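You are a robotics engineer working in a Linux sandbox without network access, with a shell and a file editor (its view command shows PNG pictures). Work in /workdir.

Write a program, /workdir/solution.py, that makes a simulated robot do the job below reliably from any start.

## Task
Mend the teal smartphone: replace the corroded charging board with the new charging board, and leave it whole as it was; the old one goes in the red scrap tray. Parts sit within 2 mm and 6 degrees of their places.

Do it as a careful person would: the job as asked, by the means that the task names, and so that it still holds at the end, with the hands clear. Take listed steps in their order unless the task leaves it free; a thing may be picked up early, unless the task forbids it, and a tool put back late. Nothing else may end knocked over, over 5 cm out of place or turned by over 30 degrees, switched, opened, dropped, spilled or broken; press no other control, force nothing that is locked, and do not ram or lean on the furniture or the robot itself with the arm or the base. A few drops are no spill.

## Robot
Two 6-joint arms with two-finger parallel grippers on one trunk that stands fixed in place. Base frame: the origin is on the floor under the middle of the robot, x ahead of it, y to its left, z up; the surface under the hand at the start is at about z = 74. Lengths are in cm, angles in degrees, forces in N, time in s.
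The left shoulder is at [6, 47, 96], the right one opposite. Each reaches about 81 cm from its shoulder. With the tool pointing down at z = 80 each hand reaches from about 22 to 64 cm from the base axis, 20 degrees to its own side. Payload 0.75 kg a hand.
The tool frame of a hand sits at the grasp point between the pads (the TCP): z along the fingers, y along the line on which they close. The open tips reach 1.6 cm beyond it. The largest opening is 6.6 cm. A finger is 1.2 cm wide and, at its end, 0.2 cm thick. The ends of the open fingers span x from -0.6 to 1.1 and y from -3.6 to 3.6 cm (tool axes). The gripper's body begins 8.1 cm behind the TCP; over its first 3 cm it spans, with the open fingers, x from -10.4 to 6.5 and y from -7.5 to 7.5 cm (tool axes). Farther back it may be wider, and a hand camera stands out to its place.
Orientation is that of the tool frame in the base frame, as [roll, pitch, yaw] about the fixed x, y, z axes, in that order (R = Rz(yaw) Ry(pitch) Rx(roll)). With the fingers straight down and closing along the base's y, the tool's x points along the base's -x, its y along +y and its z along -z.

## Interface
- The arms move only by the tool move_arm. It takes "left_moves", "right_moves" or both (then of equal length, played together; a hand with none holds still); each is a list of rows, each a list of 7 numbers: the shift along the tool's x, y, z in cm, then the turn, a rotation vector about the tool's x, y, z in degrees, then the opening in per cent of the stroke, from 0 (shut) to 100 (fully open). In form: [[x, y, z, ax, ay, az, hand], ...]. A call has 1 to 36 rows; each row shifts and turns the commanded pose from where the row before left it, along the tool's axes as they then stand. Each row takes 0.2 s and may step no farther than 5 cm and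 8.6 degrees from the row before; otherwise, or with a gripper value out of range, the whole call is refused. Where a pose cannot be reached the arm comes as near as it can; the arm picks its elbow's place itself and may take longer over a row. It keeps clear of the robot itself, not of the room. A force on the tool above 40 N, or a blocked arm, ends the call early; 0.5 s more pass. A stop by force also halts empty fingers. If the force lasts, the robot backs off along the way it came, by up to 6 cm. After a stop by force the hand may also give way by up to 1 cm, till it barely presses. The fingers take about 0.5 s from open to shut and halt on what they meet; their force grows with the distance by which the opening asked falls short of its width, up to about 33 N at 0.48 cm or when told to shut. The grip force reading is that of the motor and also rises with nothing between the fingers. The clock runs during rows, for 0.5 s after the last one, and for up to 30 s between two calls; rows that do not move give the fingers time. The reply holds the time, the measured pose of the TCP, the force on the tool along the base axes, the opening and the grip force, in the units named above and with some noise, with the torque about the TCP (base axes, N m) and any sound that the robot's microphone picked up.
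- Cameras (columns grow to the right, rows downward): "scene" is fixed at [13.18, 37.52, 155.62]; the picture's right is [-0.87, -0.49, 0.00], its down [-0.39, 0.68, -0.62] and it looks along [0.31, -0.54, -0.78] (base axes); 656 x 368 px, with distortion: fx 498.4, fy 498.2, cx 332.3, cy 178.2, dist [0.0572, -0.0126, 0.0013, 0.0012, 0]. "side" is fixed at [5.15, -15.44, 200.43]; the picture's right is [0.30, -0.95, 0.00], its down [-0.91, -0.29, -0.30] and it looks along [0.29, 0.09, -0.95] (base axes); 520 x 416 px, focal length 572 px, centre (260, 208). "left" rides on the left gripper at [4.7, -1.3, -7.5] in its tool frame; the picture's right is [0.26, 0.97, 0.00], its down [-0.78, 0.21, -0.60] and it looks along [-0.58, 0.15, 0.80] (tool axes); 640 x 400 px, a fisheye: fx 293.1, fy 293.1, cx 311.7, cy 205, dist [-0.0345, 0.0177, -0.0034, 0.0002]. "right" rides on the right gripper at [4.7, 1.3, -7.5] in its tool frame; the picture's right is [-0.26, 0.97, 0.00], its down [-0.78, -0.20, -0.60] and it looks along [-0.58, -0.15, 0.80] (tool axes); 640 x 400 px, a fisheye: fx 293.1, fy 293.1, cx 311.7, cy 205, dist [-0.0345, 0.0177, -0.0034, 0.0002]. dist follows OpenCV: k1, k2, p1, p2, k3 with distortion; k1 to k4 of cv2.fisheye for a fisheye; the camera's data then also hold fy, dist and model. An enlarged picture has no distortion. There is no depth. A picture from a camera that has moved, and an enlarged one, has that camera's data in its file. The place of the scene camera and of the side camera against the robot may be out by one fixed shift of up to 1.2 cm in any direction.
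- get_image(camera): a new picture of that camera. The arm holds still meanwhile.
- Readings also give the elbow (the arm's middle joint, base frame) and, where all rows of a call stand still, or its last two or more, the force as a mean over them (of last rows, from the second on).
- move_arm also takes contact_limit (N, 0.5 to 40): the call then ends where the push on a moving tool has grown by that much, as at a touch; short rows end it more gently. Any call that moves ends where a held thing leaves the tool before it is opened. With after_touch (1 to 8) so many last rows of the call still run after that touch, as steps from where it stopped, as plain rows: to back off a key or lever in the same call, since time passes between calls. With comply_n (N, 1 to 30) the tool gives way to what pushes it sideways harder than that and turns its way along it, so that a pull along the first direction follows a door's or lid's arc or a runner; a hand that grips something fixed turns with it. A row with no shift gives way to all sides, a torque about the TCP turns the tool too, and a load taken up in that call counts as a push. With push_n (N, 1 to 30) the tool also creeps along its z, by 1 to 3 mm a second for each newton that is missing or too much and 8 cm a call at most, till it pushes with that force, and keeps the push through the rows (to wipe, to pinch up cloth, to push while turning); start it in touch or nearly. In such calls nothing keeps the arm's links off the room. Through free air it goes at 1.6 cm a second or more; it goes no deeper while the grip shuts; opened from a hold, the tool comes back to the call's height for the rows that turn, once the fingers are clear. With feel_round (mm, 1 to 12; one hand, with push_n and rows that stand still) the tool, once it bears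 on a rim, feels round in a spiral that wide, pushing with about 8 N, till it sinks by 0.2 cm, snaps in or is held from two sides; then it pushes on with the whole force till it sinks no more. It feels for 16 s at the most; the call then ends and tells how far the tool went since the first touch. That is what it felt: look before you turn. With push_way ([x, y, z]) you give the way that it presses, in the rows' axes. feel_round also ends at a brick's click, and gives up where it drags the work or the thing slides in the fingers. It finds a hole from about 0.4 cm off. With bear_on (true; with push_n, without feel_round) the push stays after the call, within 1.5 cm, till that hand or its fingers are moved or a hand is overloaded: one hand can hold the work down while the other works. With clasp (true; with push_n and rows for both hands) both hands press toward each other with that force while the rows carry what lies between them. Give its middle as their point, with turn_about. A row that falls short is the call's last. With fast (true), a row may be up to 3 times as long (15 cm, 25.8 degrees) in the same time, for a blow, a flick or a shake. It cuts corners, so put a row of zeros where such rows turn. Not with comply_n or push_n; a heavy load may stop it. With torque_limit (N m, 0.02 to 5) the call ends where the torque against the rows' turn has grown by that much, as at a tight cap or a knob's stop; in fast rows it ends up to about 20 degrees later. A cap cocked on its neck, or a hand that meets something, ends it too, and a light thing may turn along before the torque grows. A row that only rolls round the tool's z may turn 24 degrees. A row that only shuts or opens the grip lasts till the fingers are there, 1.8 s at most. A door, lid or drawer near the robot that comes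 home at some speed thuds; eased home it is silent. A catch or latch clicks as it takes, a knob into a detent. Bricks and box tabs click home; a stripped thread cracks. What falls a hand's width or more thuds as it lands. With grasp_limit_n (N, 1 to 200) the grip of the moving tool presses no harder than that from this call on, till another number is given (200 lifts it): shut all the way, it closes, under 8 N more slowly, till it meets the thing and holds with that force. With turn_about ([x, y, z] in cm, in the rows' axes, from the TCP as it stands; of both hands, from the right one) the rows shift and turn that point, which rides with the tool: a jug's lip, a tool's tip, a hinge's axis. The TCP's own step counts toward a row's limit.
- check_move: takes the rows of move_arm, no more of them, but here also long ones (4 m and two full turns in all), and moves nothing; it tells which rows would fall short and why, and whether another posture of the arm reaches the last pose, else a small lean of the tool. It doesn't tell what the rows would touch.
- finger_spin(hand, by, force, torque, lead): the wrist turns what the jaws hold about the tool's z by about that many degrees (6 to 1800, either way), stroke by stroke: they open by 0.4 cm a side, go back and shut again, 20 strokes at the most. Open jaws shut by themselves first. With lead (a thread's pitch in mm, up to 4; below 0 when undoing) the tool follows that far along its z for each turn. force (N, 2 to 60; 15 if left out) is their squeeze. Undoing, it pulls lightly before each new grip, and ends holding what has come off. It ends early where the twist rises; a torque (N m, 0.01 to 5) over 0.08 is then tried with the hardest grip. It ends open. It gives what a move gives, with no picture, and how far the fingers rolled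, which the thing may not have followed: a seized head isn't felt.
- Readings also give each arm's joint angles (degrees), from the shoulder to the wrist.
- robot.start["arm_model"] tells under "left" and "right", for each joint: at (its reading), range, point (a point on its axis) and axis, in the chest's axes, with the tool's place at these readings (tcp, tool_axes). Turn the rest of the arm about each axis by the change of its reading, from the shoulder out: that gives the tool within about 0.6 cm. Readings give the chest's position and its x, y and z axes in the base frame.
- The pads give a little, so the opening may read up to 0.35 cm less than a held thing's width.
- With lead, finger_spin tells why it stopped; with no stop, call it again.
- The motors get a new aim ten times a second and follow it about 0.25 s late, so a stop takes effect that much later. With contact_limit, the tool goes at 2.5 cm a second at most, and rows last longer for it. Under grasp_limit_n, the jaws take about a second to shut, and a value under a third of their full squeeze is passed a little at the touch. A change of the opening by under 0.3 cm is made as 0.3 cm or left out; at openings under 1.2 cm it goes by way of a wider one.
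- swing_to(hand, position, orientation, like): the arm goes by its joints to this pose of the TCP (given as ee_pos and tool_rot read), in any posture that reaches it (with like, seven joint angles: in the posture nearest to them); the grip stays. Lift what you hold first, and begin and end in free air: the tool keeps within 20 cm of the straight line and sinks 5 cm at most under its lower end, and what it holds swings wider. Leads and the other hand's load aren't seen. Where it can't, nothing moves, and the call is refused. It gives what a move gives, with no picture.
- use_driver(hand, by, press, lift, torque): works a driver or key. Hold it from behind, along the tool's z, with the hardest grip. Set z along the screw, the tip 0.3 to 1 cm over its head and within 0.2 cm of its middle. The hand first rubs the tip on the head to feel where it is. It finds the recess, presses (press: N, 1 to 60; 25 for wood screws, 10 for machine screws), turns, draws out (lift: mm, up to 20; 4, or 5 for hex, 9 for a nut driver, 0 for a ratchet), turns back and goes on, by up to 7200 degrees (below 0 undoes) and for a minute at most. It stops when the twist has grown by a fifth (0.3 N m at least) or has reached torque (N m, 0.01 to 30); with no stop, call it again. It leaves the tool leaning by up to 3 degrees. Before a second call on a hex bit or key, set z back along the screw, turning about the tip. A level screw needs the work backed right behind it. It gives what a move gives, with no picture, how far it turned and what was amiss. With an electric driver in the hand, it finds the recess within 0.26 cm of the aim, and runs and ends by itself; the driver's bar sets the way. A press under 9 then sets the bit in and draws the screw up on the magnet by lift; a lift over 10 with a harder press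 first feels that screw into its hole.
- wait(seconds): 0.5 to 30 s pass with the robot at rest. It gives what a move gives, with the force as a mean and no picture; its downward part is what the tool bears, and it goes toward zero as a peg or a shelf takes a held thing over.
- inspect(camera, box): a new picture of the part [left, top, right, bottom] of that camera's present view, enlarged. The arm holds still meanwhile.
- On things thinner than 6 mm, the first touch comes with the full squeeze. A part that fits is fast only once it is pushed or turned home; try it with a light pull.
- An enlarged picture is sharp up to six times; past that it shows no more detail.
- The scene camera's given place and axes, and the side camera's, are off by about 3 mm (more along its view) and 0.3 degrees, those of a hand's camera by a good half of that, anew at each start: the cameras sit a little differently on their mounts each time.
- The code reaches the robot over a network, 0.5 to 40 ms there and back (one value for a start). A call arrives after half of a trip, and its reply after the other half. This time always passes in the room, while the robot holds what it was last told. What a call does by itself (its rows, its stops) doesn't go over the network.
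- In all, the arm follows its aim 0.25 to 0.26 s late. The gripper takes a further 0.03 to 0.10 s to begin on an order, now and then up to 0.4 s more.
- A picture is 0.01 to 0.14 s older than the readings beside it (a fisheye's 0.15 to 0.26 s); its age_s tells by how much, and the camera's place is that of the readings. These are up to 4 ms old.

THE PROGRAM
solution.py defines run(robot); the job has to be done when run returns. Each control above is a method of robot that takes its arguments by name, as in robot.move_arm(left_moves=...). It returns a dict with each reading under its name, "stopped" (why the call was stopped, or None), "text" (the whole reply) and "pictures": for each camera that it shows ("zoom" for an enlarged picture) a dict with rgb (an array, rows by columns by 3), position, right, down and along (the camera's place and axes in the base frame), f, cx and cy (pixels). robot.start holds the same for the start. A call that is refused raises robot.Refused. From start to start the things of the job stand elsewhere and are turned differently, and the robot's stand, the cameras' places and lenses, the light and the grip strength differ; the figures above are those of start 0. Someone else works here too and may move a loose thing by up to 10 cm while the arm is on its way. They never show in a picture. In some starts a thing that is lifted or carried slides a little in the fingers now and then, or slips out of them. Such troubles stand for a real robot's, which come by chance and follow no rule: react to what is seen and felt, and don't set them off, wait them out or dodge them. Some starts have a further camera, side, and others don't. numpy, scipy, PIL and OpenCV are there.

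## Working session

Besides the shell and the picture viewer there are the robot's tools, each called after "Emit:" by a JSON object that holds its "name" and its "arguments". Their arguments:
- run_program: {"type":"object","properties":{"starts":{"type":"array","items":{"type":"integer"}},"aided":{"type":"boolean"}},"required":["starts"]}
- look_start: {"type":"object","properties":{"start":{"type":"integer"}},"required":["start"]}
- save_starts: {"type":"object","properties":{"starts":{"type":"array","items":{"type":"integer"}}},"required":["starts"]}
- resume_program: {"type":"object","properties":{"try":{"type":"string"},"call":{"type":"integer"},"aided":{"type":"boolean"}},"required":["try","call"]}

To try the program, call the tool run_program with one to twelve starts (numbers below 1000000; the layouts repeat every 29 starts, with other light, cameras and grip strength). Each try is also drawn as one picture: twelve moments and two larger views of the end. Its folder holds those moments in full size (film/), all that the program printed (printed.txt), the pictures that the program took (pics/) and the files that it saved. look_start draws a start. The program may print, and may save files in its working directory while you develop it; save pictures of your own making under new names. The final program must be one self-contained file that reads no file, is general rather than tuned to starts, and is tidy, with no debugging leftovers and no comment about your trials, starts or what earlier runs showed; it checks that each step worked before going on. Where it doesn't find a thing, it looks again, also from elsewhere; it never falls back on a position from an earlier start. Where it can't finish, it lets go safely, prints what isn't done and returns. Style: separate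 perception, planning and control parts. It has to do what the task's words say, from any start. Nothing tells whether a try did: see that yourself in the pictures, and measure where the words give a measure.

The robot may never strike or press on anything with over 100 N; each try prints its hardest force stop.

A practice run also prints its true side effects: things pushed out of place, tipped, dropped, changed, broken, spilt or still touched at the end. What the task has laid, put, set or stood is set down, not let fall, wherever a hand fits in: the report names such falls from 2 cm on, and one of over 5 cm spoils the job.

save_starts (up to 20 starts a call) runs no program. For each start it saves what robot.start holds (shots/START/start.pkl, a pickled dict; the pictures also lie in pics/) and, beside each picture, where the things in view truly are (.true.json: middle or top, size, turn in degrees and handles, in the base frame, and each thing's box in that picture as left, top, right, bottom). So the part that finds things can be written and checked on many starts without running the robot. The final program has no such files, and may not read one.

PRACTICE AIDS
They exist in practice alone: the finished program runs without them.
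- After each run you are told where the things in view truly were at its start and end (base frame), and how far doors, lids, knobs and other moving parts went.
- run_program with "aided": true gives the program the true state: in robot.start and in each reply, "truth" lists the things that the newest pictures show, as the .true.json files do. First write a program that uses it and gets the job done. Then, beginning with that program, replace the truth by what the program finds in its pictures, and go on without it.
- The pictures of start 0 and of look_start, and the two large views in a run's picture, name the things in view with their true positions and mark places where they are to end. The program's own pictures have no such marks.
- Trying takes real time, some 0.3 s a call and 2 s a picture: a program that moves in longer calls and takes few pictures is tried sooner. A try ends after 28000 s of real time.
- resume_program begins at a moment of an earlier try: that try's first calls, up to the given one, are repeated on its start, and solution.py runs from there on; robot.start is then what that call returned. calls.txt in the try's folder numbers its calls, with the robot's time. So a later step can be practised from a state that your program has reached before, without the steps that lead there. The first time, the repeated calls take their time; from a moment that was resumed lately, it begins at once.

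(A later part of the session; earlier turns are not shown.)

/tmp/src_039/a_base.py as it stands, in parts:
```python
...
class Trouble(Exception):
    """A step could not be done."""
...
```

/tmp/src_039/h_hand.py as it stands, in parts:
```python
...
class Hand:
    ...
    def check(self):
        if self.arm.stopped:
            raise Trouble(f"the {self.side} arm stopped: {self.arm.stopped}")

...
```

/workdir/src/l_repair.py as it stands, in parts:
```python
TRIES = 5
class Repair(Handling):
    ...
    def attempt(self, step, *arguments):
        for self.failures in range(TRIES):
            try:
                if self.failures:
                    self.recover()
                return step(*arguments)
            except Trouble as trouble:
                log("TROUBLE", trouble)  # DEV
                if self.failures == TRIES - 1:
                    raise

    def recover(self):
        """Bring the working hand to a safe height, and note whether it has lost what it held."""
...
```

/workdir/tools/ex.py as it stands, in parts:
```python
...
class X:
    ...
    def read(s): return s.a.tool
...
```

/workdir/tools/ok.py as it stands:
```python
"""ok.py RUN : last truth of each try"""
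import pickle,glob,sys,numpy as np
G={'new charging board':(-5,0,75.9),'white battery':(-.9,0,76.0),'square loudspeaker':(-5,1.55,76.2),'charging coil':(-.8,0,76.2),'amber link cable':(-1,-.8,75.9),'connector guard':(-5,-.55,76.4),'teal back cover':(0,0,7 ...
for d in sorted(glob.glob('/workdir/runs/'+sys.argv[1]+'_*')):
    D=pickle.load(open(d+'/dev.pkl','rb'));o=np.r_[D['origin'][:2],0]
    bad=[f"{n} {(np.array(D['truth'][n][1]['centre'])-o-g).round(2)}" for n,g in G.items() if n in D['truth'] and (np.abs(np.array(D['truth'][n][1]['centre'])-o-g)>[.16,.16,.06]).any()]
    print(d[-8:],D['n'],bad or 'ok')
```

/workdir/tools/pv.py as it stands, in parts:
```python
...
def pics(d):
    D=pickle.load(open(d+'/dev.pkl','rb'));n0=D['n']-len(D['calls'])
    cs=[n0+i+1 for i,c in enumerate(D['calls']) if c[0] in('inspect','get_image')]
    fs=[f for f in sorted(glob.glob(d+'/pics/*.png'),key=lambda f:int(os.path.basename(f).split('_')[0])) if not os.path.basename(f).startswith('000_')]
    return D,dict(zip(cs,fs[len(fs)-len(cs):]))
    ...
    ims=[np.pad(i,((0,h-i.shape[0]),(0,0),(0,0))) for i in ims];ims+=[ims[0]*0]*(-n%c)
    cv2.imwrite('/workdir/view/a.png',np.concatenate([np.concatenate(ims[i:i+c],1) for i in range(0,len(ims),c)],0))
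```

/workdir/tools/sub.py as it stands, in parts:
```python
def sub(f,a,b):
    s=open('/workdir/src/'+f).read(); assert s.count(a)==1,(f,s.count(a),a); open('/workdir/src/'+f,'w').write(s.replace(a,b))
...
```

Emit:
{"name": "run_program", "arguments": {"starts": [1000,1001,1002,1003,1004,1005,1006,1007,1008,1009,1010,1011], "aided": false}}

```text
start 1000: the program ran to its end; ended at 647 s after 586 calls; force stops 0; side effects: none; picture: runs/040_start1000/film.png
truly, at the start (base frame, cm): new charging board middle [38.0, 18.0, 75.3], turned -90.0 degrees; smartphone frame middle [43.8, 5.5, 76.0], turned -90.0 degrees; teal back cover middle [43.8, 5.5, 76.3], turned -90.0 degrees; scrap top [48.5, 19.5, 74.4], turned -90.0 degrees; display module middle [40.5, -21.2, 75.3], turned -90.0 degrees; earpiece capsule middle [40.5, -27.3, 75.3], turned -90.0 degrees; round loudspeaker middle [51.0, -21.2, 75.4], turned -90.0 degrees; red scrap tray middle [48.5, 19.5, 75.1], turned -90.0 degrees; white torch lamp middle [40.5, -32.0, 75.4], turned -90.0 degrees; grey chassis middle [53.0, -29.0, 75.7], turned -90.0 degrees; rubber keypad middle [40.5, -38.0, 75.4], turned -90.0 degrees; smartphone leaflet middle [71.1, 0.5, 87.3], turned -92.0 degrees
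truly, at the end (base frame, cm): new charging board middle [38.8, 5.5, 75.9], turned -90.0 degrees; white battery middle [42.9, 5.5, 76.0], turned -90.0 degrees; square loudspeaker middle [38.8, 7.0, 76.2], turned -90.0 degrees; charging coil middle [43.0, 5.5, 76.2], turned -90.0 degrees; smartphone frame middle [43.8, 5.5, 76.0], turned -90.0 degrees; amber link cable middle [42.9, 4.7, 75.9], turned -90.0 degrees; connector guard middle [38.8, 4.9, 76.4], turned -90.0 degrees; teal back cover middle [43.8, 5.5, 76.3], turned -91.0 degrees; corroded charging board middle [48.3, 19.7, 74.6], turned -90.0 degrees; scrap top [48.5, 19.5, 74.4], turned -90.0 degrees; rubber keypad middle [40.5, -38.0, 75.4], turned -90.0 degrees; white torch lamp middle [40.5, -32.0, 75.4], turned -90.0 degrees; earpiece capsule middle [40.5, -27.3, 75.3], turned -90.0 degrees; display module middle [40.5, -21.2, 75.3], turned -90.0 degrees; front housing middle [53.0, -38.0, 75.6], turned -90.0 degrees; grey chassis middle [53.0, -29.0, 75.7], turned -90.0 degrees
The new charging board is in, the phone is closed, and the old board lies in the scrap tray.

start 1001: the program ran to its end; ended at 669 s after 607 calls; force stops 0; side effects: none; picture: runs/040_start1001/film.png
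truly, at the start (base frame, cm): new charging board middle [43.0, 3.0, 75.3], turned -90.0 degrees; smartphone frame middle [48.8, -9.5, 76.0], turned -90.0 degrees; teal back cover middle [48.8, -9.5, 76.3], turned -90.0 degrees; scrap top [34.7, 3.1, 74.4], turned -91.0 degrees; red scrap tray middle [34.7, 3.1, 75.1], turned -91.0 degrees; display module middle [45.5, -36.2, 75.3], turned -90.0 degrees; earpiece capsule middle [45.5, -42.3, 75.3], turned -90.0 degrees; round loudspeaker middle [56.0, -36.2, 75.4], turned -90.0 degrees; white torch lamp middle [45.5, -47.0, 75.4], turned -90.0 degrees; grey chassis middle [58.0, -44.0, 75.7], turned -90.0 degrees
truly, at the end (base frame, cm): new charging board middle [43.8, -9.5, 75.9], turned -90.0 degrees; smartphone frame middle [48.8, -9.5, 76.0], turned -90.0 degrees; teal back cover middle [48.8, -9.5, 76.3], turned -90.0 degrees; corroded charging board middle [34.9, 3.2, 74.6], turned -89.0 degrees; scrap top [34.7, 3.1, 74.4], turned -91.0 degrees; display module middle [45.5, -36.2, 75.3], turned -90.0 degrees; earpiece capsule middle [45.5, -42.3, 75.3], turned -90.0 degrees; white torch lamp middle [45.5, -47.0, 75.4], turned -90.0 degrees; rubber keypad middle [45.5, -53.0, 75.4], turned -90.0 degrees; round loudspeaker middle [56.0, -36.2, 75.4], turned -90.0 degrees; grey chassis middle [58.0, -44.0, 75.7], turned -90.0 degrees; front housing middle [58.0, -53.0, 75.6], turned -90.0 degrees; red scrap tray middle [34.7, 3.1, 75.1], turned -91.0 degrees
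The new charging board is in, the phone is closed, and the old board lies in the scrap tray.

start 1002: the program ran to its end; ended at 738 s after 662 calls; force stops 0; side effects: none; picture: runs/040_start1002/film.png
truly, at the start (base frame, cm): new charging board middle [43.0, 8.1, 75.3], turned -88.0 degrees; smartphone frame middle [48.8, -4.5, 76.0], turned -90.0 degrees; teal back cover middle [48.8, -4.5, 76.3], turned -90.0 degrees; scrap top [53.5, 9.5, 74.4], turned -90.0 degrees; red scrap tray middle [53.5, 9.5, 75.1], turned -90.0 degrees; display module middle [45.5, -31.2, 75.3], turned -90.0 degrees; earpiece capsule middle [45.5, -37.3, 75.3], turned -90.0 degrees; round loudspeaker middle [56.0, -31.2, 75.4], turned -90.0 degrees; white torch lamp middle [45.5, -42.0, 75.4], turned -90.0 degrees
truly, at the end (base frame, cm): new charging board middle [43.8, -4.5, 75.9], turned -90.0 degrees; white battery middle [47.9, -4.5, 76.0], turned -90.0 degrees; charging coil middle [48.0, -4.5, 76.2], turned -90.0 degrees; smartphone frame middle [48.8, -4.5, 76.0], turned -90.0 degrees; amber link cable middle [47.8, -5.3, 75.9], turned -89.0 degrees; connector guard middle [43.8, -5.1, 76.4], turned -89.0 degrees; teal back cover middle [48.8, -4.5, 76.3], turned -90.0 degrees; corroded charging board middle [54.6, 11.5, 74.6], turned -179.0 degrees; scrap top [53.5, 9.5, 74.4], turned -90.0 degrees; earpiece capsule middle [45.5, -37.3, 75.3], turned -90.0 degrees; white torch lamp middle [45.5, -42.0, 75.4], turned -90.0 degrees; display module middle [45.5, -31.2, 75.3], turned -90.0 degrees; rubber keypad middle [45.5, -48.0, 75.4], turned -90.0 degrees; round loudspeaker middle [56.0, -31.2, 75.4], turned -90.0 degrees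; grey chassis middle [58.0, -39.0, 75.7], turned -90.0 degrees; front housing middle [58.0, -48.0, 75.6], turned -90.0 degrees
The new charging board is in, the phone is closed, and the old board lies in the scrap tray.

start 1003: the program ran to its end; ended at 628 s after 570 calls; force stops 0; side effects: none; picture: runs/040_start1003/film.png
truly, at the start (base frame, cm): new charging board middle [38.0, 13.0, 75.3], turned -90.0 degrees; smartphone frame middle [43.8, 0.5, 76.0], turned -90.0 degrees; teal back cover middle [43.8, 0.5, 76.3], turned -90.0 degrees; scrap top [48.5, 14.5, 74.4], turned -90.0 degrees; red scrap tray middle [48.5, 14.5, 75.1], turned -90.0 degrees; display module middle [40.5, -26.2, 75.3], turned -90.0 degrees; earpiece capsule middle [40.5, -32.3, 75.3], turned -90.0 degrees; round loudspeaker middle [51.0, -26.2, 75.4], turned -90.0 degrees; white torch lamp middle [40.5, -37.0, 75.4], turned -90.0 degrees
truly, at the end (base frame, cm): new charging board middle [38.8, 0.5, 75.9], turned -91.0 degrees; white battery middle [42.9, 0.5, 76.0], turned -91.0 degrees; square loudspeaker middle [38.8, 2.1, 76.2], turned -91.0 degrees; charging coil middle [43.0, 0.4, 76.2], turned -91.0 degrees; smartphone frame middle [43.8, 0.5, 76.0], turned -90.0 degrees; amber link cable middle [42.8, -0.3, 75.9], turned -90.0 degrees; connector guard middle [38.8, 0.0, 76.4], turned -90.0 degrees; teal back cover middle [43.8, 0.5, 76.3], turned -90.0 degrees; corroded charging board middle [48.3, 14.5, 74.6], turned -89.0 degrees; scrap top [48.5, 14.5, 74.4], turned -90.0 degrees; white torch lamp middle [40.5, -37.0, 75.4], turned -90.0 degrees; rubber keypad middle [40.5, -43.0, 75.4], turned -90.0 degrees; earpiece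 capsule middle [40.5, -32.3, 75.3], turned -90.0 degrees; display module middle [40.5, -26.2, 75.3], turned -90.0 degrees; grey chassis middle [53.0, -34.0, 75.7], turned -90.0 degrees; front housing middle [53.0, -43.0, 75.6], turned -90.0 degrees
The new charging board is in, the phone is closed, and the old board lies in the scrap tray.

start 1004: the program ran to its end; ended at 656 s after 575 calls; force stops 0; side effects: none; picture: runs/040_start1004/film.png
truly, at the start (base frame, cm): new charging board middle [38.0, 13.0, 75.3], turned -90.0 degrees; smartphone frame middle [43.8, 0.5, 76.0], turned -90.0 degrees; teal back cover middle [43.8, 0.5, 76.3], turned -90.0 degrees; scrap top [49.7, 12.4, 74.4], turned -112.0 degrees; red scrap tray middle [49.7, 12.4, 75.1], turned -112.0 degrees; display module middle [40.5, -26.2, 75.3], turned -90.0 degrees; earpiece capsule middle [40.5, -32.3, 75.3], turned -90.0 degrees; round loudspeaker middle [51.0, -26.2, 75.4], turned -90.0 degrees; white torch lamp middle [40.5, -37.0, 75.4], turned -90.0 degrees; grey chassis middle [53.0, -34.0, 75.7], turned -90.0 degrees; smartphone leaflet middle [72.1, -3.2, 87.3], turned -84.0 degrees; rubber keypad middle [40.5, -43.0, 75.4], turned -90.0 degrees
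truly, at the end (base frame, cm): new charging board middle [38.8, 0.5, 75.9], turned -90.0 degrees; white battery middle [42.9, 0.5, 76.0], turned -90.0 degrees; charging coil middle [43.0, 0.5, 76.2], turned -90.0 degrees; smartphone frame middle [43.8, 0.5, 76.0], turned -90.0 degrees; amber link cable middle [42.8, -0.3, 75.9], turned -90.0 degrees; teal back cover middle [43.8, 0.5, 76.3], turned -90.0 degrees; corroded charging board middle [49.9, 12.3, 74.6], turned -90.0 degrees; scrap top [49.8, 12.3, 74.4], turned -112.0 degrees; white torch lamp middle [40.5, -37.0, 75.4], turned -90.0 degrees; earpiece capsule middle [40.5, -32.3, 75.3], turned -90.0 degrees; rubber keypad middle [40.5, -43.0, 75.4], turned -90.0 degrees; display module middle [40.5, -26.2, 75.3], turned -90.0 degrees; grey chassis middle [53.0, -34.0, 75.7], turned -90.0 degrees; round loudspeaker middle [51.0, -26.2, 75.4], turned -90.0 degrees; front housing middle [53.0, -43.0, 75.6], turned -90.0 degrees; red scrap tray middle [49.8, 12.3, 75.1], turned -112.0 degrees
The new charging board is in, the phone is closed, and the old board lies in the scrap tray.

start 1005: the program ran to its end; ended at 810 s after 709 calls; force stops 1, the hardest at 40 N; side effects: none; picture: runs/040_start1005/film.png
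truly, at the start (base frame, cm): new charging board middle [43.0, 3.0, 75.3], turned -90.0 degrees; smartphone frame middle [48.8, -9.5, 76.0], turned -90.0 degrees; teal back cover middle [48.8, -9.5, 76.3], turned -90.0 degrees; scrap top [52.5, 6.2, 74.4], turned -94.0 degrees; display module middle [45.5, -36.2, 75.3], turned -90.0 degrees; red scrap tray middle [52.5, 6.2, 75.1], turned -94.0 degrees; round loudspeaker middle [56.0, -36.2, 75.4], turned -90.0 degrees; earpiece capsule middle [45.5, -42.3, 75.3], turned -90.0 degrees; white torch lamp middle [45.5, -47.0, 75.4], turned -90.0 degrees; grey chassis middle [58.0, -44.0, 75.7], turned -90.0 degrees; smartphone leaflet middle [75.5, -13.5, 87.3], turned -72.0 degrees; rubber keypad middle [45.5, -53.0, 75.4], turned -90.0 degrees
truly, at the end (base frame, cm): new charging board middle [43.8, -9.6, 75.9], turned -90.0 degrees; charging coil middle [48.0, -9.5, 76.2], turned -90.0 degrees; smartphone frame middle [48.8, -9.5, 75.9], turned -90.0 degrees; teal back cover middle [48.8, -9.5, 76.3], turned -90.0 degrees; corroded charging board middle [53.0, 7.5, 74.6], turned -102.0 degrees; scrap top [52.5, 6.2, 74.4], turned -94.0 degrees; display module middle [45.5, -36.2, 75.3], turned -90.0 degrees; earpiece capsule middle [45.5, -42.3, 75.3], turned -90.0 degrees; white torch lamp middle [45.5, -47.0, 75.4], turned -90.0 degrees; rubber keypad middle [45.5, -53.0, 75.4], turned -90.0 degrees; round loudspeaker middle [56.0, -36.2, 75.4], turned -90.0 degrees; grey chassis middle [58.0, -44.0, 75.7], turned -90.0 degrees; front housing middle [58.0, -53.0, 75.6], turned -90.0 degrees; red scrap tray middle [52.5, 6.2, 75.1], turned -94.0 degrees
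The new charging board is in, the phone is closed, and the old board lies in the scrap tray.

start 1006: the program ran to its end; ended at 645 s after 573 calls; force stops 0; side effects: none; picture: runs/040_start1006/film.png
truly, at the start (base frame, cm): new charging board middle [48.0, -2.0, 75.3], turned -90.0 degrees; smartphone frame middle [53.8, -14.5, 76.0], turned -90.0 degrees; teal back cover middle [53.8, -14.5, 76.3], turned -90.0 degrees; scrap top [57.2, -2.6, 74.4], turned 174.0 degrees; display module middle [50.5, -41.2, 75.3], turned -90.0 degrees; earpiece capsule middle [50.5, -47.3, 75.3], turned -90.0 degrees; round loudspeaker middle [61.0, -41.2, 75.4], turned -90.0 degrees; white torch lamp middle [50.5, -52.0, 75.4], turned -90.0 degrees; grey chassis middle [63.0, -49.0, 75.7], turned -90.0 degrees; red scrap tray middle [57.2, -2.6, 75.1], turned 174.0 degrees; rubber keypad middle [50.5, -58.0, 75.4], turned -90.0 degrees
truly, at the end (base frame, cm): new charging board middle [48.8, -14.5, 75.9], turned -90.0 degrees; smartphone frame middle [53.8, -14.5, 76.0], turned -90.0 degrees; teal back cover middle [53.8, -14.5, 76.3], turned -90.0 degrees; corroded charging board middle [55.5, 0.3, 74.6], turned -23.0 degrees; scrap top [57.3, -2.5, 74.4], turned 174.0 degrees; display module middle [50.5, -41.2, 75.3], turned -90.0 degrees; earpiece capsule middle [50.5, -47.3, 75.3], turned -90.0 degrees; white torch lamp middle [50.5, -52.0, 75.4], turned -90.0 degrees; rubber keypad middle [50.5, -58.0, 75.4], turned -90.0 degrees; round loudspeaker middle [61.0, -41.2, 75.4], turned -90.0 degrees; grey chassis middle [63.0, -49.0, 75.7], turned -90.0 degrees; front housing middle [63.0, -58.0, 75.6], turned -90.0 degrees
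The new charging board is in, the phone is closed, and the old board lies in the scrap tray.

start 1007: the program ran to its end; ended at 839 s after 732 calls; force stops 0; side effects: none; picture: runs/040_start1007/film.png
truly, at the start (base frame, cm): new charging board middle [43.0, 8.0, 75.3], turned -90.0 degrees; smartphone frame middle [48.8, -4.5, 76.0], turned -90.0 degrees; teal back cover middle [48.8, -4.5, 76.3], turned -90.0 degrees; scrap top [53.5, 9.5, 74.4], turned -90.0 degrees; display module middle [45.5, -31.2, 75.3], turned -90.0 degrees; earpiece capsule middle [45.5, -37.3, 75.3], turned -90.0 degrees; red scrap tray middle [53.5, 9.5, 75.1], turned -90.0 degrees; round loudspeaker middle [56.0, -31.2, 75.4], turned -90.0 degrees; white torch lamp middle [45.5, -42.0, 75.4], turned -90.0 degrees; grey chassis middle [58.0, -39.0, 75.7], turned -90.0 degrees; rubber keypad middle [45.5, -48.0, 75.4], turned -90.0 degrees; front housing middle [58.0, -48.0, 75.6], turned -90.0 degrees
truly, at the end (base frame, cm): new charging board middle [43.8, -4.5, 75.9], turned -90.0 degrees; white battery middle [47.9, -4.6, 76.0], turned -90.0 degrees; charging coil middle [48.0, -4.6, 76.2], turned -90.0 degrees; smartphone frame middle [48.8, -4.5, 76.0], turned -90.0 degrees; amber link cable middle [47.8, -5.3, 75.9], turned -90.0 degrees; connector guard middle [43.8, -5.1, 76.4], turned -90.0 degrees; teal back cover middle [48.8, -4.5, 76.3], turned -90.0 degrees; corroded charging board middle [52.4, 11.4, 74.6], turned -90.0 degrees; scrap top [53.5, 9.5, 74.4], turned -90.0 degrees; earpiece capsule middle [45.5, -37.3, 75.3], turned -90.0 degrees; white torch lamp middle [45.5, -42.0, 75.4], turned -90.0 degrees; display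 module middle [45.5, -31.2, 75.3], turned -90.0 degrees; rubber keypad middle [45.5, -48.0, 75.4], turned -90.0 degrees; round loudspeaker middle [56.0, -31.2, 75.4], turned -90.0 degrees; grey chassis middle [58.0, -39.0, 75.7], turned -90.0 degrees; front housing middle [58.0, -48.0, 75.6], turned -90.0 degrees
The new charging board is in, the phone is closed, and the old board lies in the scrap tray.

start 1008: the program ran to its end; ended at 672 s after 591 calls; force stops 0; side effects: none; picture: runs/040_start1008/film.png
truly, at the start (base frame, cm): new charging board middle [43.0, 3.0, 75.3], turned -90.0 degrees; smartphone frame middle [48.8, -9.5, 76.0], turned -90.0 degrees; teal back cover middle [48.8, -9.5, 76.3], turned -90.0 degrees; scrap top [52.6, 2.9, 74.4], turned -56.0 degrees; display module middle [45.5, -36.2, 75.3], turned -90.0 degrees; earpiece capsule middle [45.5, -42.3, 75.3], turned -90.0 degrees; round loudspeaker middle [56.0, -36.2, 75.4], turned -90.0 degrees; white torch lamp middle [45.5, -47.0, 75.4], turned -90.0 degrees; grey chassis middle [58.0, -44.0, 75.7], turned -90.0 degrees; rubber keypad middle [45.5, -53.0, 75.4], turned -90.0 degrees; red scrap tray middle [52.6, 2.9, 75.1], turned -56.0 degrees; front housing middle [58.0, -53.0, 75.6], turned -90.0 degrees; smartphone leaflet middle [75.2, -12.5, 87.3], turned -96.0 degrees
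truly, at the end (base frame, cm): new charging board middle [43.8, -9.5, 75.9], turned -90.0 degrees; smartphone frame middle [48.8, -9.5, 76.0], turned -90.0 degrees; teal back cover middle [48.8, -9.5, 76.3], turned -90.0 degrees; corroded charging board middle [52.6, 3.4, 74.6], turned -30.0 degrees; scrap top [52.7, 3.0, 74.4], turned -56.0 degrees; display module middle [45.5, -36.2, 75.3], turned -90.0 degrees; earpiece capsule middle [45.5, -42.3, 75.3], turned -90.0 degrees; white torch lamp middle [45.5, -47.0, 75.4], turned -90.0 degrees; rubber keypad middle [45.5, -53.0, 75.4], turned -90.0 degrees; round loudspeaker middle [56.0, -36.2, 75.4], turned -90.0 degrees; grey chassis middle [58.0, -44.0, 75.7], turned -90.0 degrees; front housing middle [58.0, -53.0, 75.6], turned -90.0 degrees; red scrap tray middle [52.7, 3.0, 75.1], turned -56.0 degrees
The new charging board is in, the phone is closed, and the old board lies in the scrap tray.

start 1009: the program ran to its end; ended at 705 s after 640 calls; force stops 0; side effects: none; picture: runs/040_start1009/film.png
truly, at the start (base frame, cm): new charging board middle [38.0, 8.0, 75.3], turned -90.0 degrees; smartphone frame middle [43.8, -4.5, 76.0], turned -90.0 degrees; teal back cover middle [43.8, -4.5, 76.3], turned -90.0 degrees; scrap top [47.9, 8.3, 74.4], turned 152.0 degrees; red scrap tray middle [47.9, 8.3, 75.1], turned 152.0 degrees; display module middle [40.5, -31.2, 75.3], turned -90.0 degrees; earpiece capsule middle [40.5, -37.3, 75.3], turned -90.0 degrees; round loudspeaker middle [51.0, -31.2, 75.4], turned -90.0 degrees; white torch lamp middle [40.5, -42.0, 75.4], turned -90.0 degrees; grey chassis middle [53.0, -39.0, 75.7], turned -90.0 degrees; rubber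 keypad middle [40.5, -48.0, 75.4], turned -90.0 degrees; smartphone leaflet middle [70.6, -7.5, 87.3], turned -98.0 degrees; front housing middle [53.0, -48.0, 75.6], turned -90.0 degrees
truly, at the end (base frame, cm): new charging board middle [38.8, -4.5, 75.9], turned -90.0 degrees; white battery middle [42.9, -4.5, 76.0], turned -90.0 degrees; square loudspeaker middle [38.8, -2.9, 76.2], turned -92.0 degrees; charging coil middle [43.0, -4.5, 76.2], turned -90.0 degrees; smartphone frame middle [43.8, -4.5, 76.0], turned -90.0 degrees; amber link cable middle [42.8, -5.3, 75.9], turned -90.0 degrees; connector guard middle [38.8, -5.1, 76.4], turned -90.0 degrees; teal back cover middle [43.8, -4.5, 76.3], turned -90.0 degrees; corroded charging board middle [47.5, 9.4, 74.6], turned -120.0 degrees; scrap top [47.9, 8.3, 74.4], turned 152.0 degrees; earpiece capsule middle [40.5, -37.3, 75.3], turned -90.0 degrees; white torch lamp middle [40.5, -42.0, 75.4], turned -90.0 degrees; display module middle [40.5, -31.2, 75.3], turned -90.0 degrees; rubber keypad middle [40.5, -48.0, 75.4], turned -90.0 degrees; round loudspeaker middle [51.0, -31.2, 75.4], turned -90.0 degrees; grey chassis middle [53.0, -39.0, 75.7], turned -90.0 degrees
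The new charging board is in, the phone is closed, and the old board lies in the scrap tray.

start 1010: the program ran to its end; ended at 663 s after 598 calls; force stops 1, the hardest at 40 N; side effects: none; picture: runs/040_start1010/film.png
truly, at the start (base frame, cm): new charging board middle [38.0, 13.0, 75.3], turned -90.0 degrees; smartphone frame middle [43.8, 0.5, 76.0], turned -90.0 degrees; teal back cover middle [43.8, 0.5, 76.3], turned -90.0 degrees; scrap top [48.5, 14.5, 74.4], turned -90.0 degrees; red scrap tray middle [48.5, 14.5, 75.1], turned -90.0 degrees; display module middle [40.5, -26.2, 75.3], turned -90.0 degrees; earpiece capsule middle [40.5, -32.3, 75.3], turned -90.0 degrees; round loudspeaker middle [51.0, -26.2, 75.4], turned -90.0 degrees; white torch lamp middle [40.5, -37.0, 75.4], turned -90.0 degrees; grey chassis middle [53.0, -34.0, 75.7], turned -90.0 degrees; rubber keypad middle [40.5, -43.0, 75.4], turned -90.0 degrees; smartphone leaflet middle [71.2, -3.5, 87.3], turned -84.0 degrees
truly, at the end (base frame, cm): new charging board middle [38.8, 0.5, 75.9], turned -90.0 degrees; white battery middle [42.9, 0.5, 76.0], turned -90.0 degrees; charging coil middle [43.0, 0.5, 76.2], turned -90.0 degrees; smartphone frame middle [43.8, 0.5, 76.0], turned -90.0 degrees; amber link cable middle [42.8, -0.3, 75.9], turned -88.0 degrees; connector guard middle [38.8, -0.1, 76.4], turned -90.0 degrees; teal back cover middle [43.8, 0.5, 76.3], turned -90.0 degrees; corroded charging board middle [48.7, 14.3, 74.6], turned -90.0 degrees; scrap top [48.5, 14.5, 74.4], turned -90.0 degrees; white torch lamp middle [40.5, -37.0, 75.4], turned -90.0 degrees; rubber keypad middle [40.5, -43.0, 75.4], turned -90.0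 degrees; earpiece capsule middle [40.5, -32.3, 75.3], turned -90.0 degrees; display module middle [40.5, -26.2, 75.3], turned -90.0 degrees; grey chassis middle [53.0, -34.0, 75.7], turned -90.0 degrees; front housing middle [53.0, -43.0, 75.6], turned -90.0 degrees; round loudspeaker middle [51.0, -26.2, 75.4], turned -90.0 degrees
The new charging board is in, the phone is closed, and the old board lies in the scrap tray.

start 1011: the program ran to its end; ended at 747 s after 670 calls; force stops 0; side effects: none; picture: runs/040_start1011/film.png
truly, at the start (base frame, cm): new charging board middle [43.0, 8.0, 75.3], turned -90.0 degrees; smartphone frame middle [48.8, -4.5, 76.0], turned -90.0 degrees; teal back cover middle [48.8, -4.5, 76.3], turned -90.0 degrees; scrap top [53.5, 9.5, 74.4], turned -90.0 degrees; display module middle [45.5, -31.2, 75.3], turned -90.0 degrees; red scrap tray middle [53.5, 9.5, 75.1], turned -90.0 degrees; earpiece capsule middle [45.5, -37.3, 75.3], turned -90.0 degrees; round loudspeaker middle [56.0, -31.2, 75.4], turned -90.0 degrees; white torch lamp middle [45.5, -42.0, 75.4], turned -90.0 degrees
truly, at the end (base frame, cm): new charging board middle [43.8, -4.5, 75.9], turned -90.0 degrees; white battery middle [47.9, -4.5, 76.0], turned -90.0 degrees; square loudspeaker middle [43.8, -2.9, 76.2], turned -90.0 degrees; charging coil middle [48.0, -4.5, 76.2], turned -90.0 degrees; smartphone frame middle [48.8, -4.5, 76.0], turned -90.0 degrees; amber link cable middle [47.8, -5.3, 75.9], turned -90.0 degrees; connector guard middle [43.8, -5.1, 76.4], turned -90.0 degrees; teal back cover middle [48.8, -4.5, 76.3], turned -90.0 degrees; corroded charging board middle [52.5, 11.6, 74.6],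 turned -90.0 degrees; scrap top [53.5, 9.5, 74.4], turned -90.0 degrees; earpiece capsule middle [45.5, -37.3, 75.3], turned -90.0 degrees; white torch lamp middle [45.5, -42.0, 75.4], turned -90.0 degrees; display module middle [45.5, -31.2, 75.3], turned -90.0 degrees; rubber keypad middle [45.5, -48.0, 75.4], turned -90.0 degrees; round loudspeaker middle [56.0, -31.2, 75.4], turned -90.0 degrees; grey chassis middle [58.0, -39.0, 75.7], turned -90.0 degrees
The new charging board is in, the phone is closed, and the old board lies in the scrap tray.
```

```bash
cd /workdir && cp solution.py /tmp/final_040.py; ls runs/040_start1005; head -3 runs/040_start1005/calls.txt | cut -c1-250; for d in runs/040_*; do echo "$d: $(grep -o "heard[^;,]*\|passed its limit\|left the tool\|out of reach\|blocked" $d/calls.txt | tr '\n' '|' | sed 's/heard: //g')"; done
```

```text
calls.txt
film
film.png
pics
printed.txt
solution.py
1 2.2 s move_arm
2 4.7 s move_arm
3 4.8 s get_image
runs/040_start1000: 
runs/040_start1001: 
runs/040_start1002: 
runs/040_start1003: 
runs/040_start1004: 
runs/040_start1005: 
runs/040_start1006: 
runs/040_start1007: 
runs/040_start1008: 
runs/040_start1009: 
runs/040_start1010: 
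runs/040_start1011: 
```

View /workdir/runs/040_start1005/film.png

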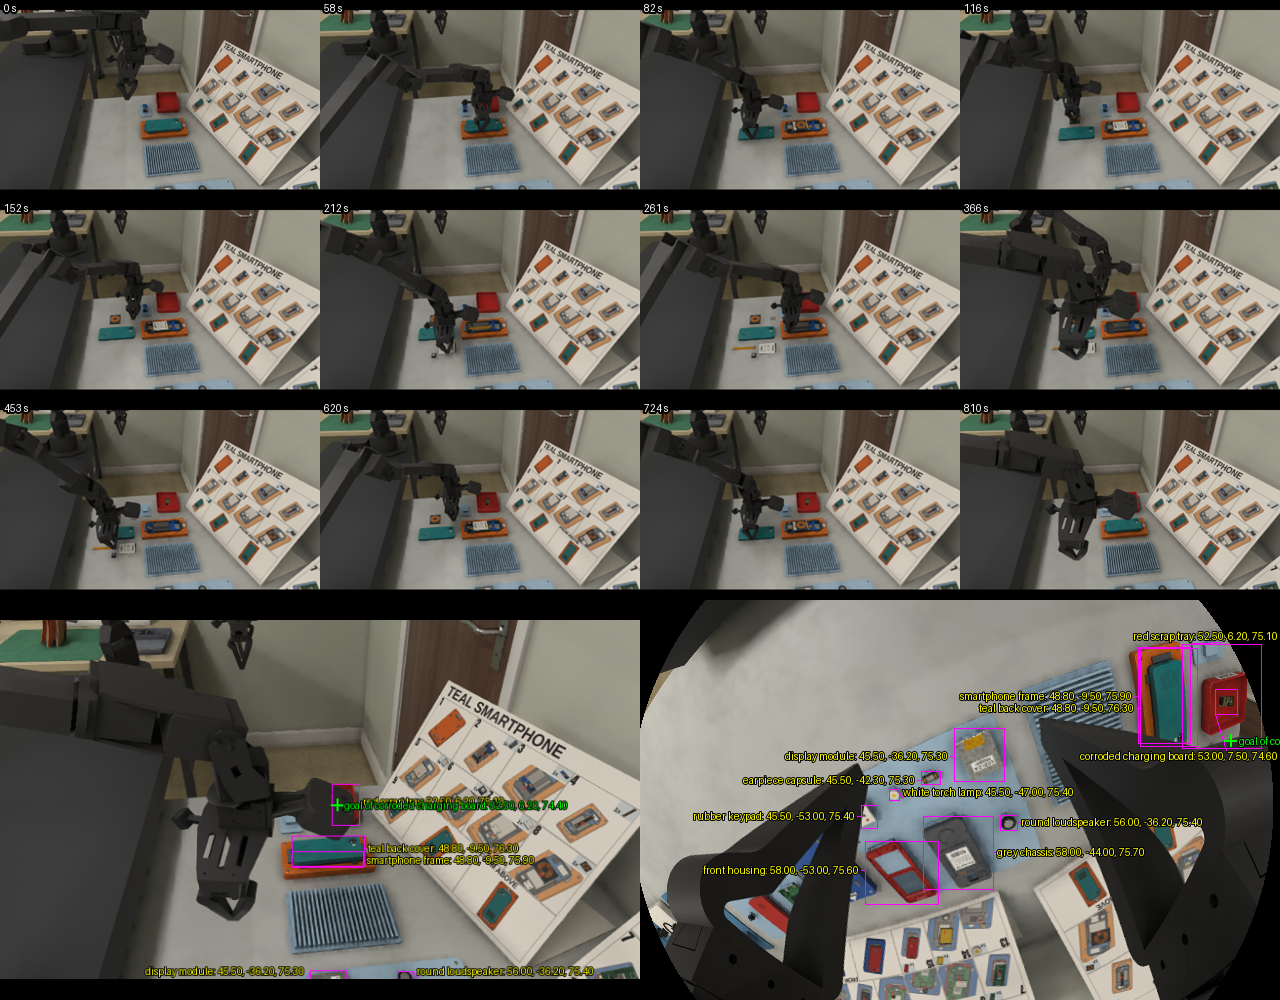

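```bash
cd /workdir && cat > tools/inside.py <<'E'
"""inside.py RUN : the last picture of the open phone in each try"""
import sys,glob,os,cv2,numpy as np
tiles=[]
for d in sorted(glob.glob('/workdir/runs/'+sys.argv[1]+'_*')):
    fs=sorted(glob.glob(d+'/pics/*.png'),key=lambda f:int(os.path.basename(f).split('_')[0]))
    got=[]
    for f in fs[::-1]:
        im=cv2.imread(f);h=cv2.cvtColor(im,cv2.COLOR_BGR2HSV)
        teal=((h[...,0]>75)&(h[...,0]<98)&(h[...,1]>90)).mean();orange=((h[...,0]>5)&(h[...,0]<18)&(h[...,1]>150)).mean()
        if teal<0.04 and orange>0.12: got.append(im)
        if len(got)==2: break
    t=cv2.resize(got[-1],(400,400),interpolation=cv2.INTER_AREA);cv2.putText(t,d.split('start')[-1],(5,25),0,.8,(0,255,255),2);tiles.append(t)
while len(tiles)%4: tiles.append(0*tiles[0])
cv2.imwrite('/workdir/view/a.png',np.vstack([np.hstack(tiles[i:i+4]) for i in range(0,len(tiles),4)]))
E
python3 tools/inside.py 040; python3 - <<'E'
exec(open('tools/sub.py').read())
sub('l_repair.py','''                if self.failures == TRIES - 1:
                    raise
''','''                if self.failures == TRIES - 1:
                    raise
                print(f"Trying again: {trouble}.")
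''')
sub('h_hand.py','''raise Trouble(f"the {self.side} arm stopped: {self.arm.stopped}")''','''raise Trouble(f"the {self.side} arm stopped ({self.arm.stopped})")''')
E
grep -n "stopped" src/g_arm.py | head -3
```

```text
22:        self.stopped = reply.get("stopped")
40:            if self.stopped:
44:                self.stopped = "the pose is out of its reach"
```

View /workdir/view/a.png

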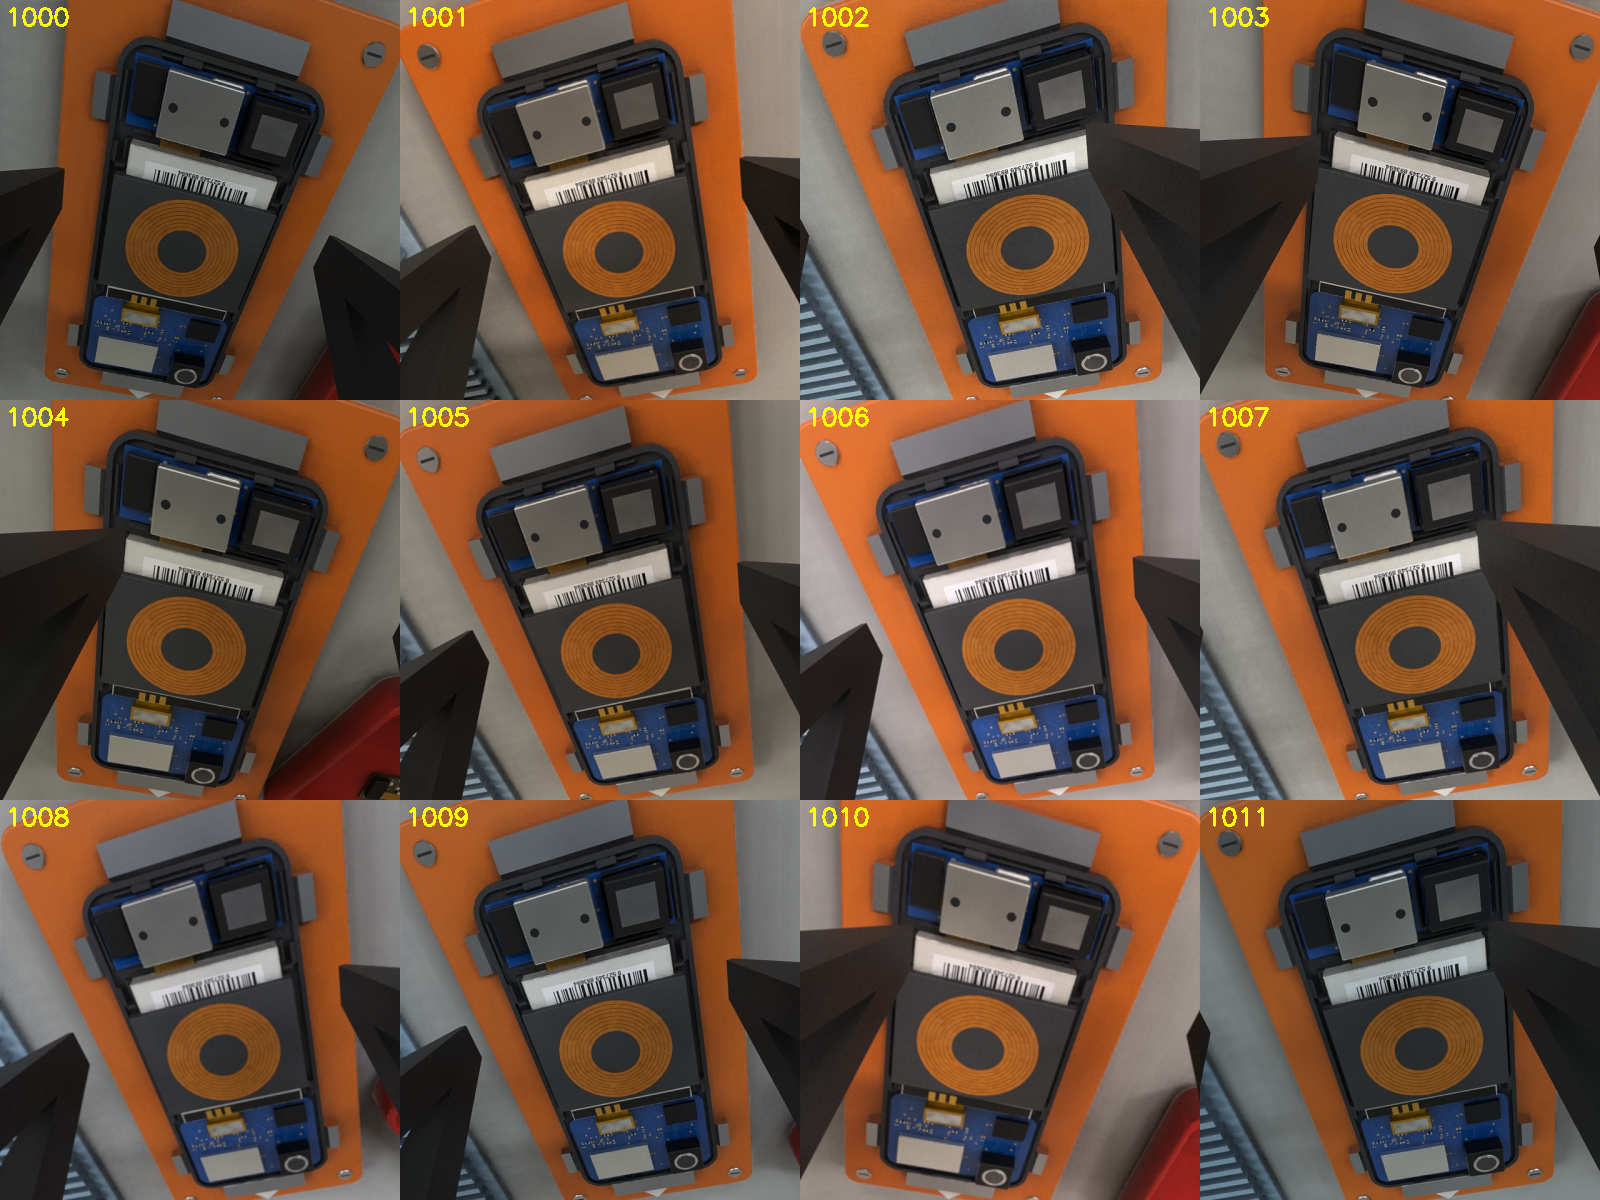

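```bash
cd /workdir && python3 - <<'E'
exec(open('tools/sub.py').read())
sub('h_hand.py','''raise Trouble(f"the {self.side} arm stopped ({self.arm.stopped})")''','''raise Trouble(f"the {self.side} arm {self.arm.stopped}")''')
sub('g_arm.py','''self.stopped = "the pose is out of its reach"''','''self.stopped = "stopped short of a pose out of its reach"''')
E
tools/mk.sh; cat > tools/sm.sh <<'E'
#!/bin/bash
# sm.sh RUN : summary of a batch
for d in /workdir/runs/$1_*; do echo "== $(basename $d)"; grep "TROUBLE\|FAILED\|thud\|Error" $d/out.txt | sed 's/  */ /g;s/; the commanded.*//;s/(the readings.*//' | cut -c1-150; done
python3 /workdir/tools/ok.py $1 | grep -v ' ok$'
E
```

```text
(no output)
```

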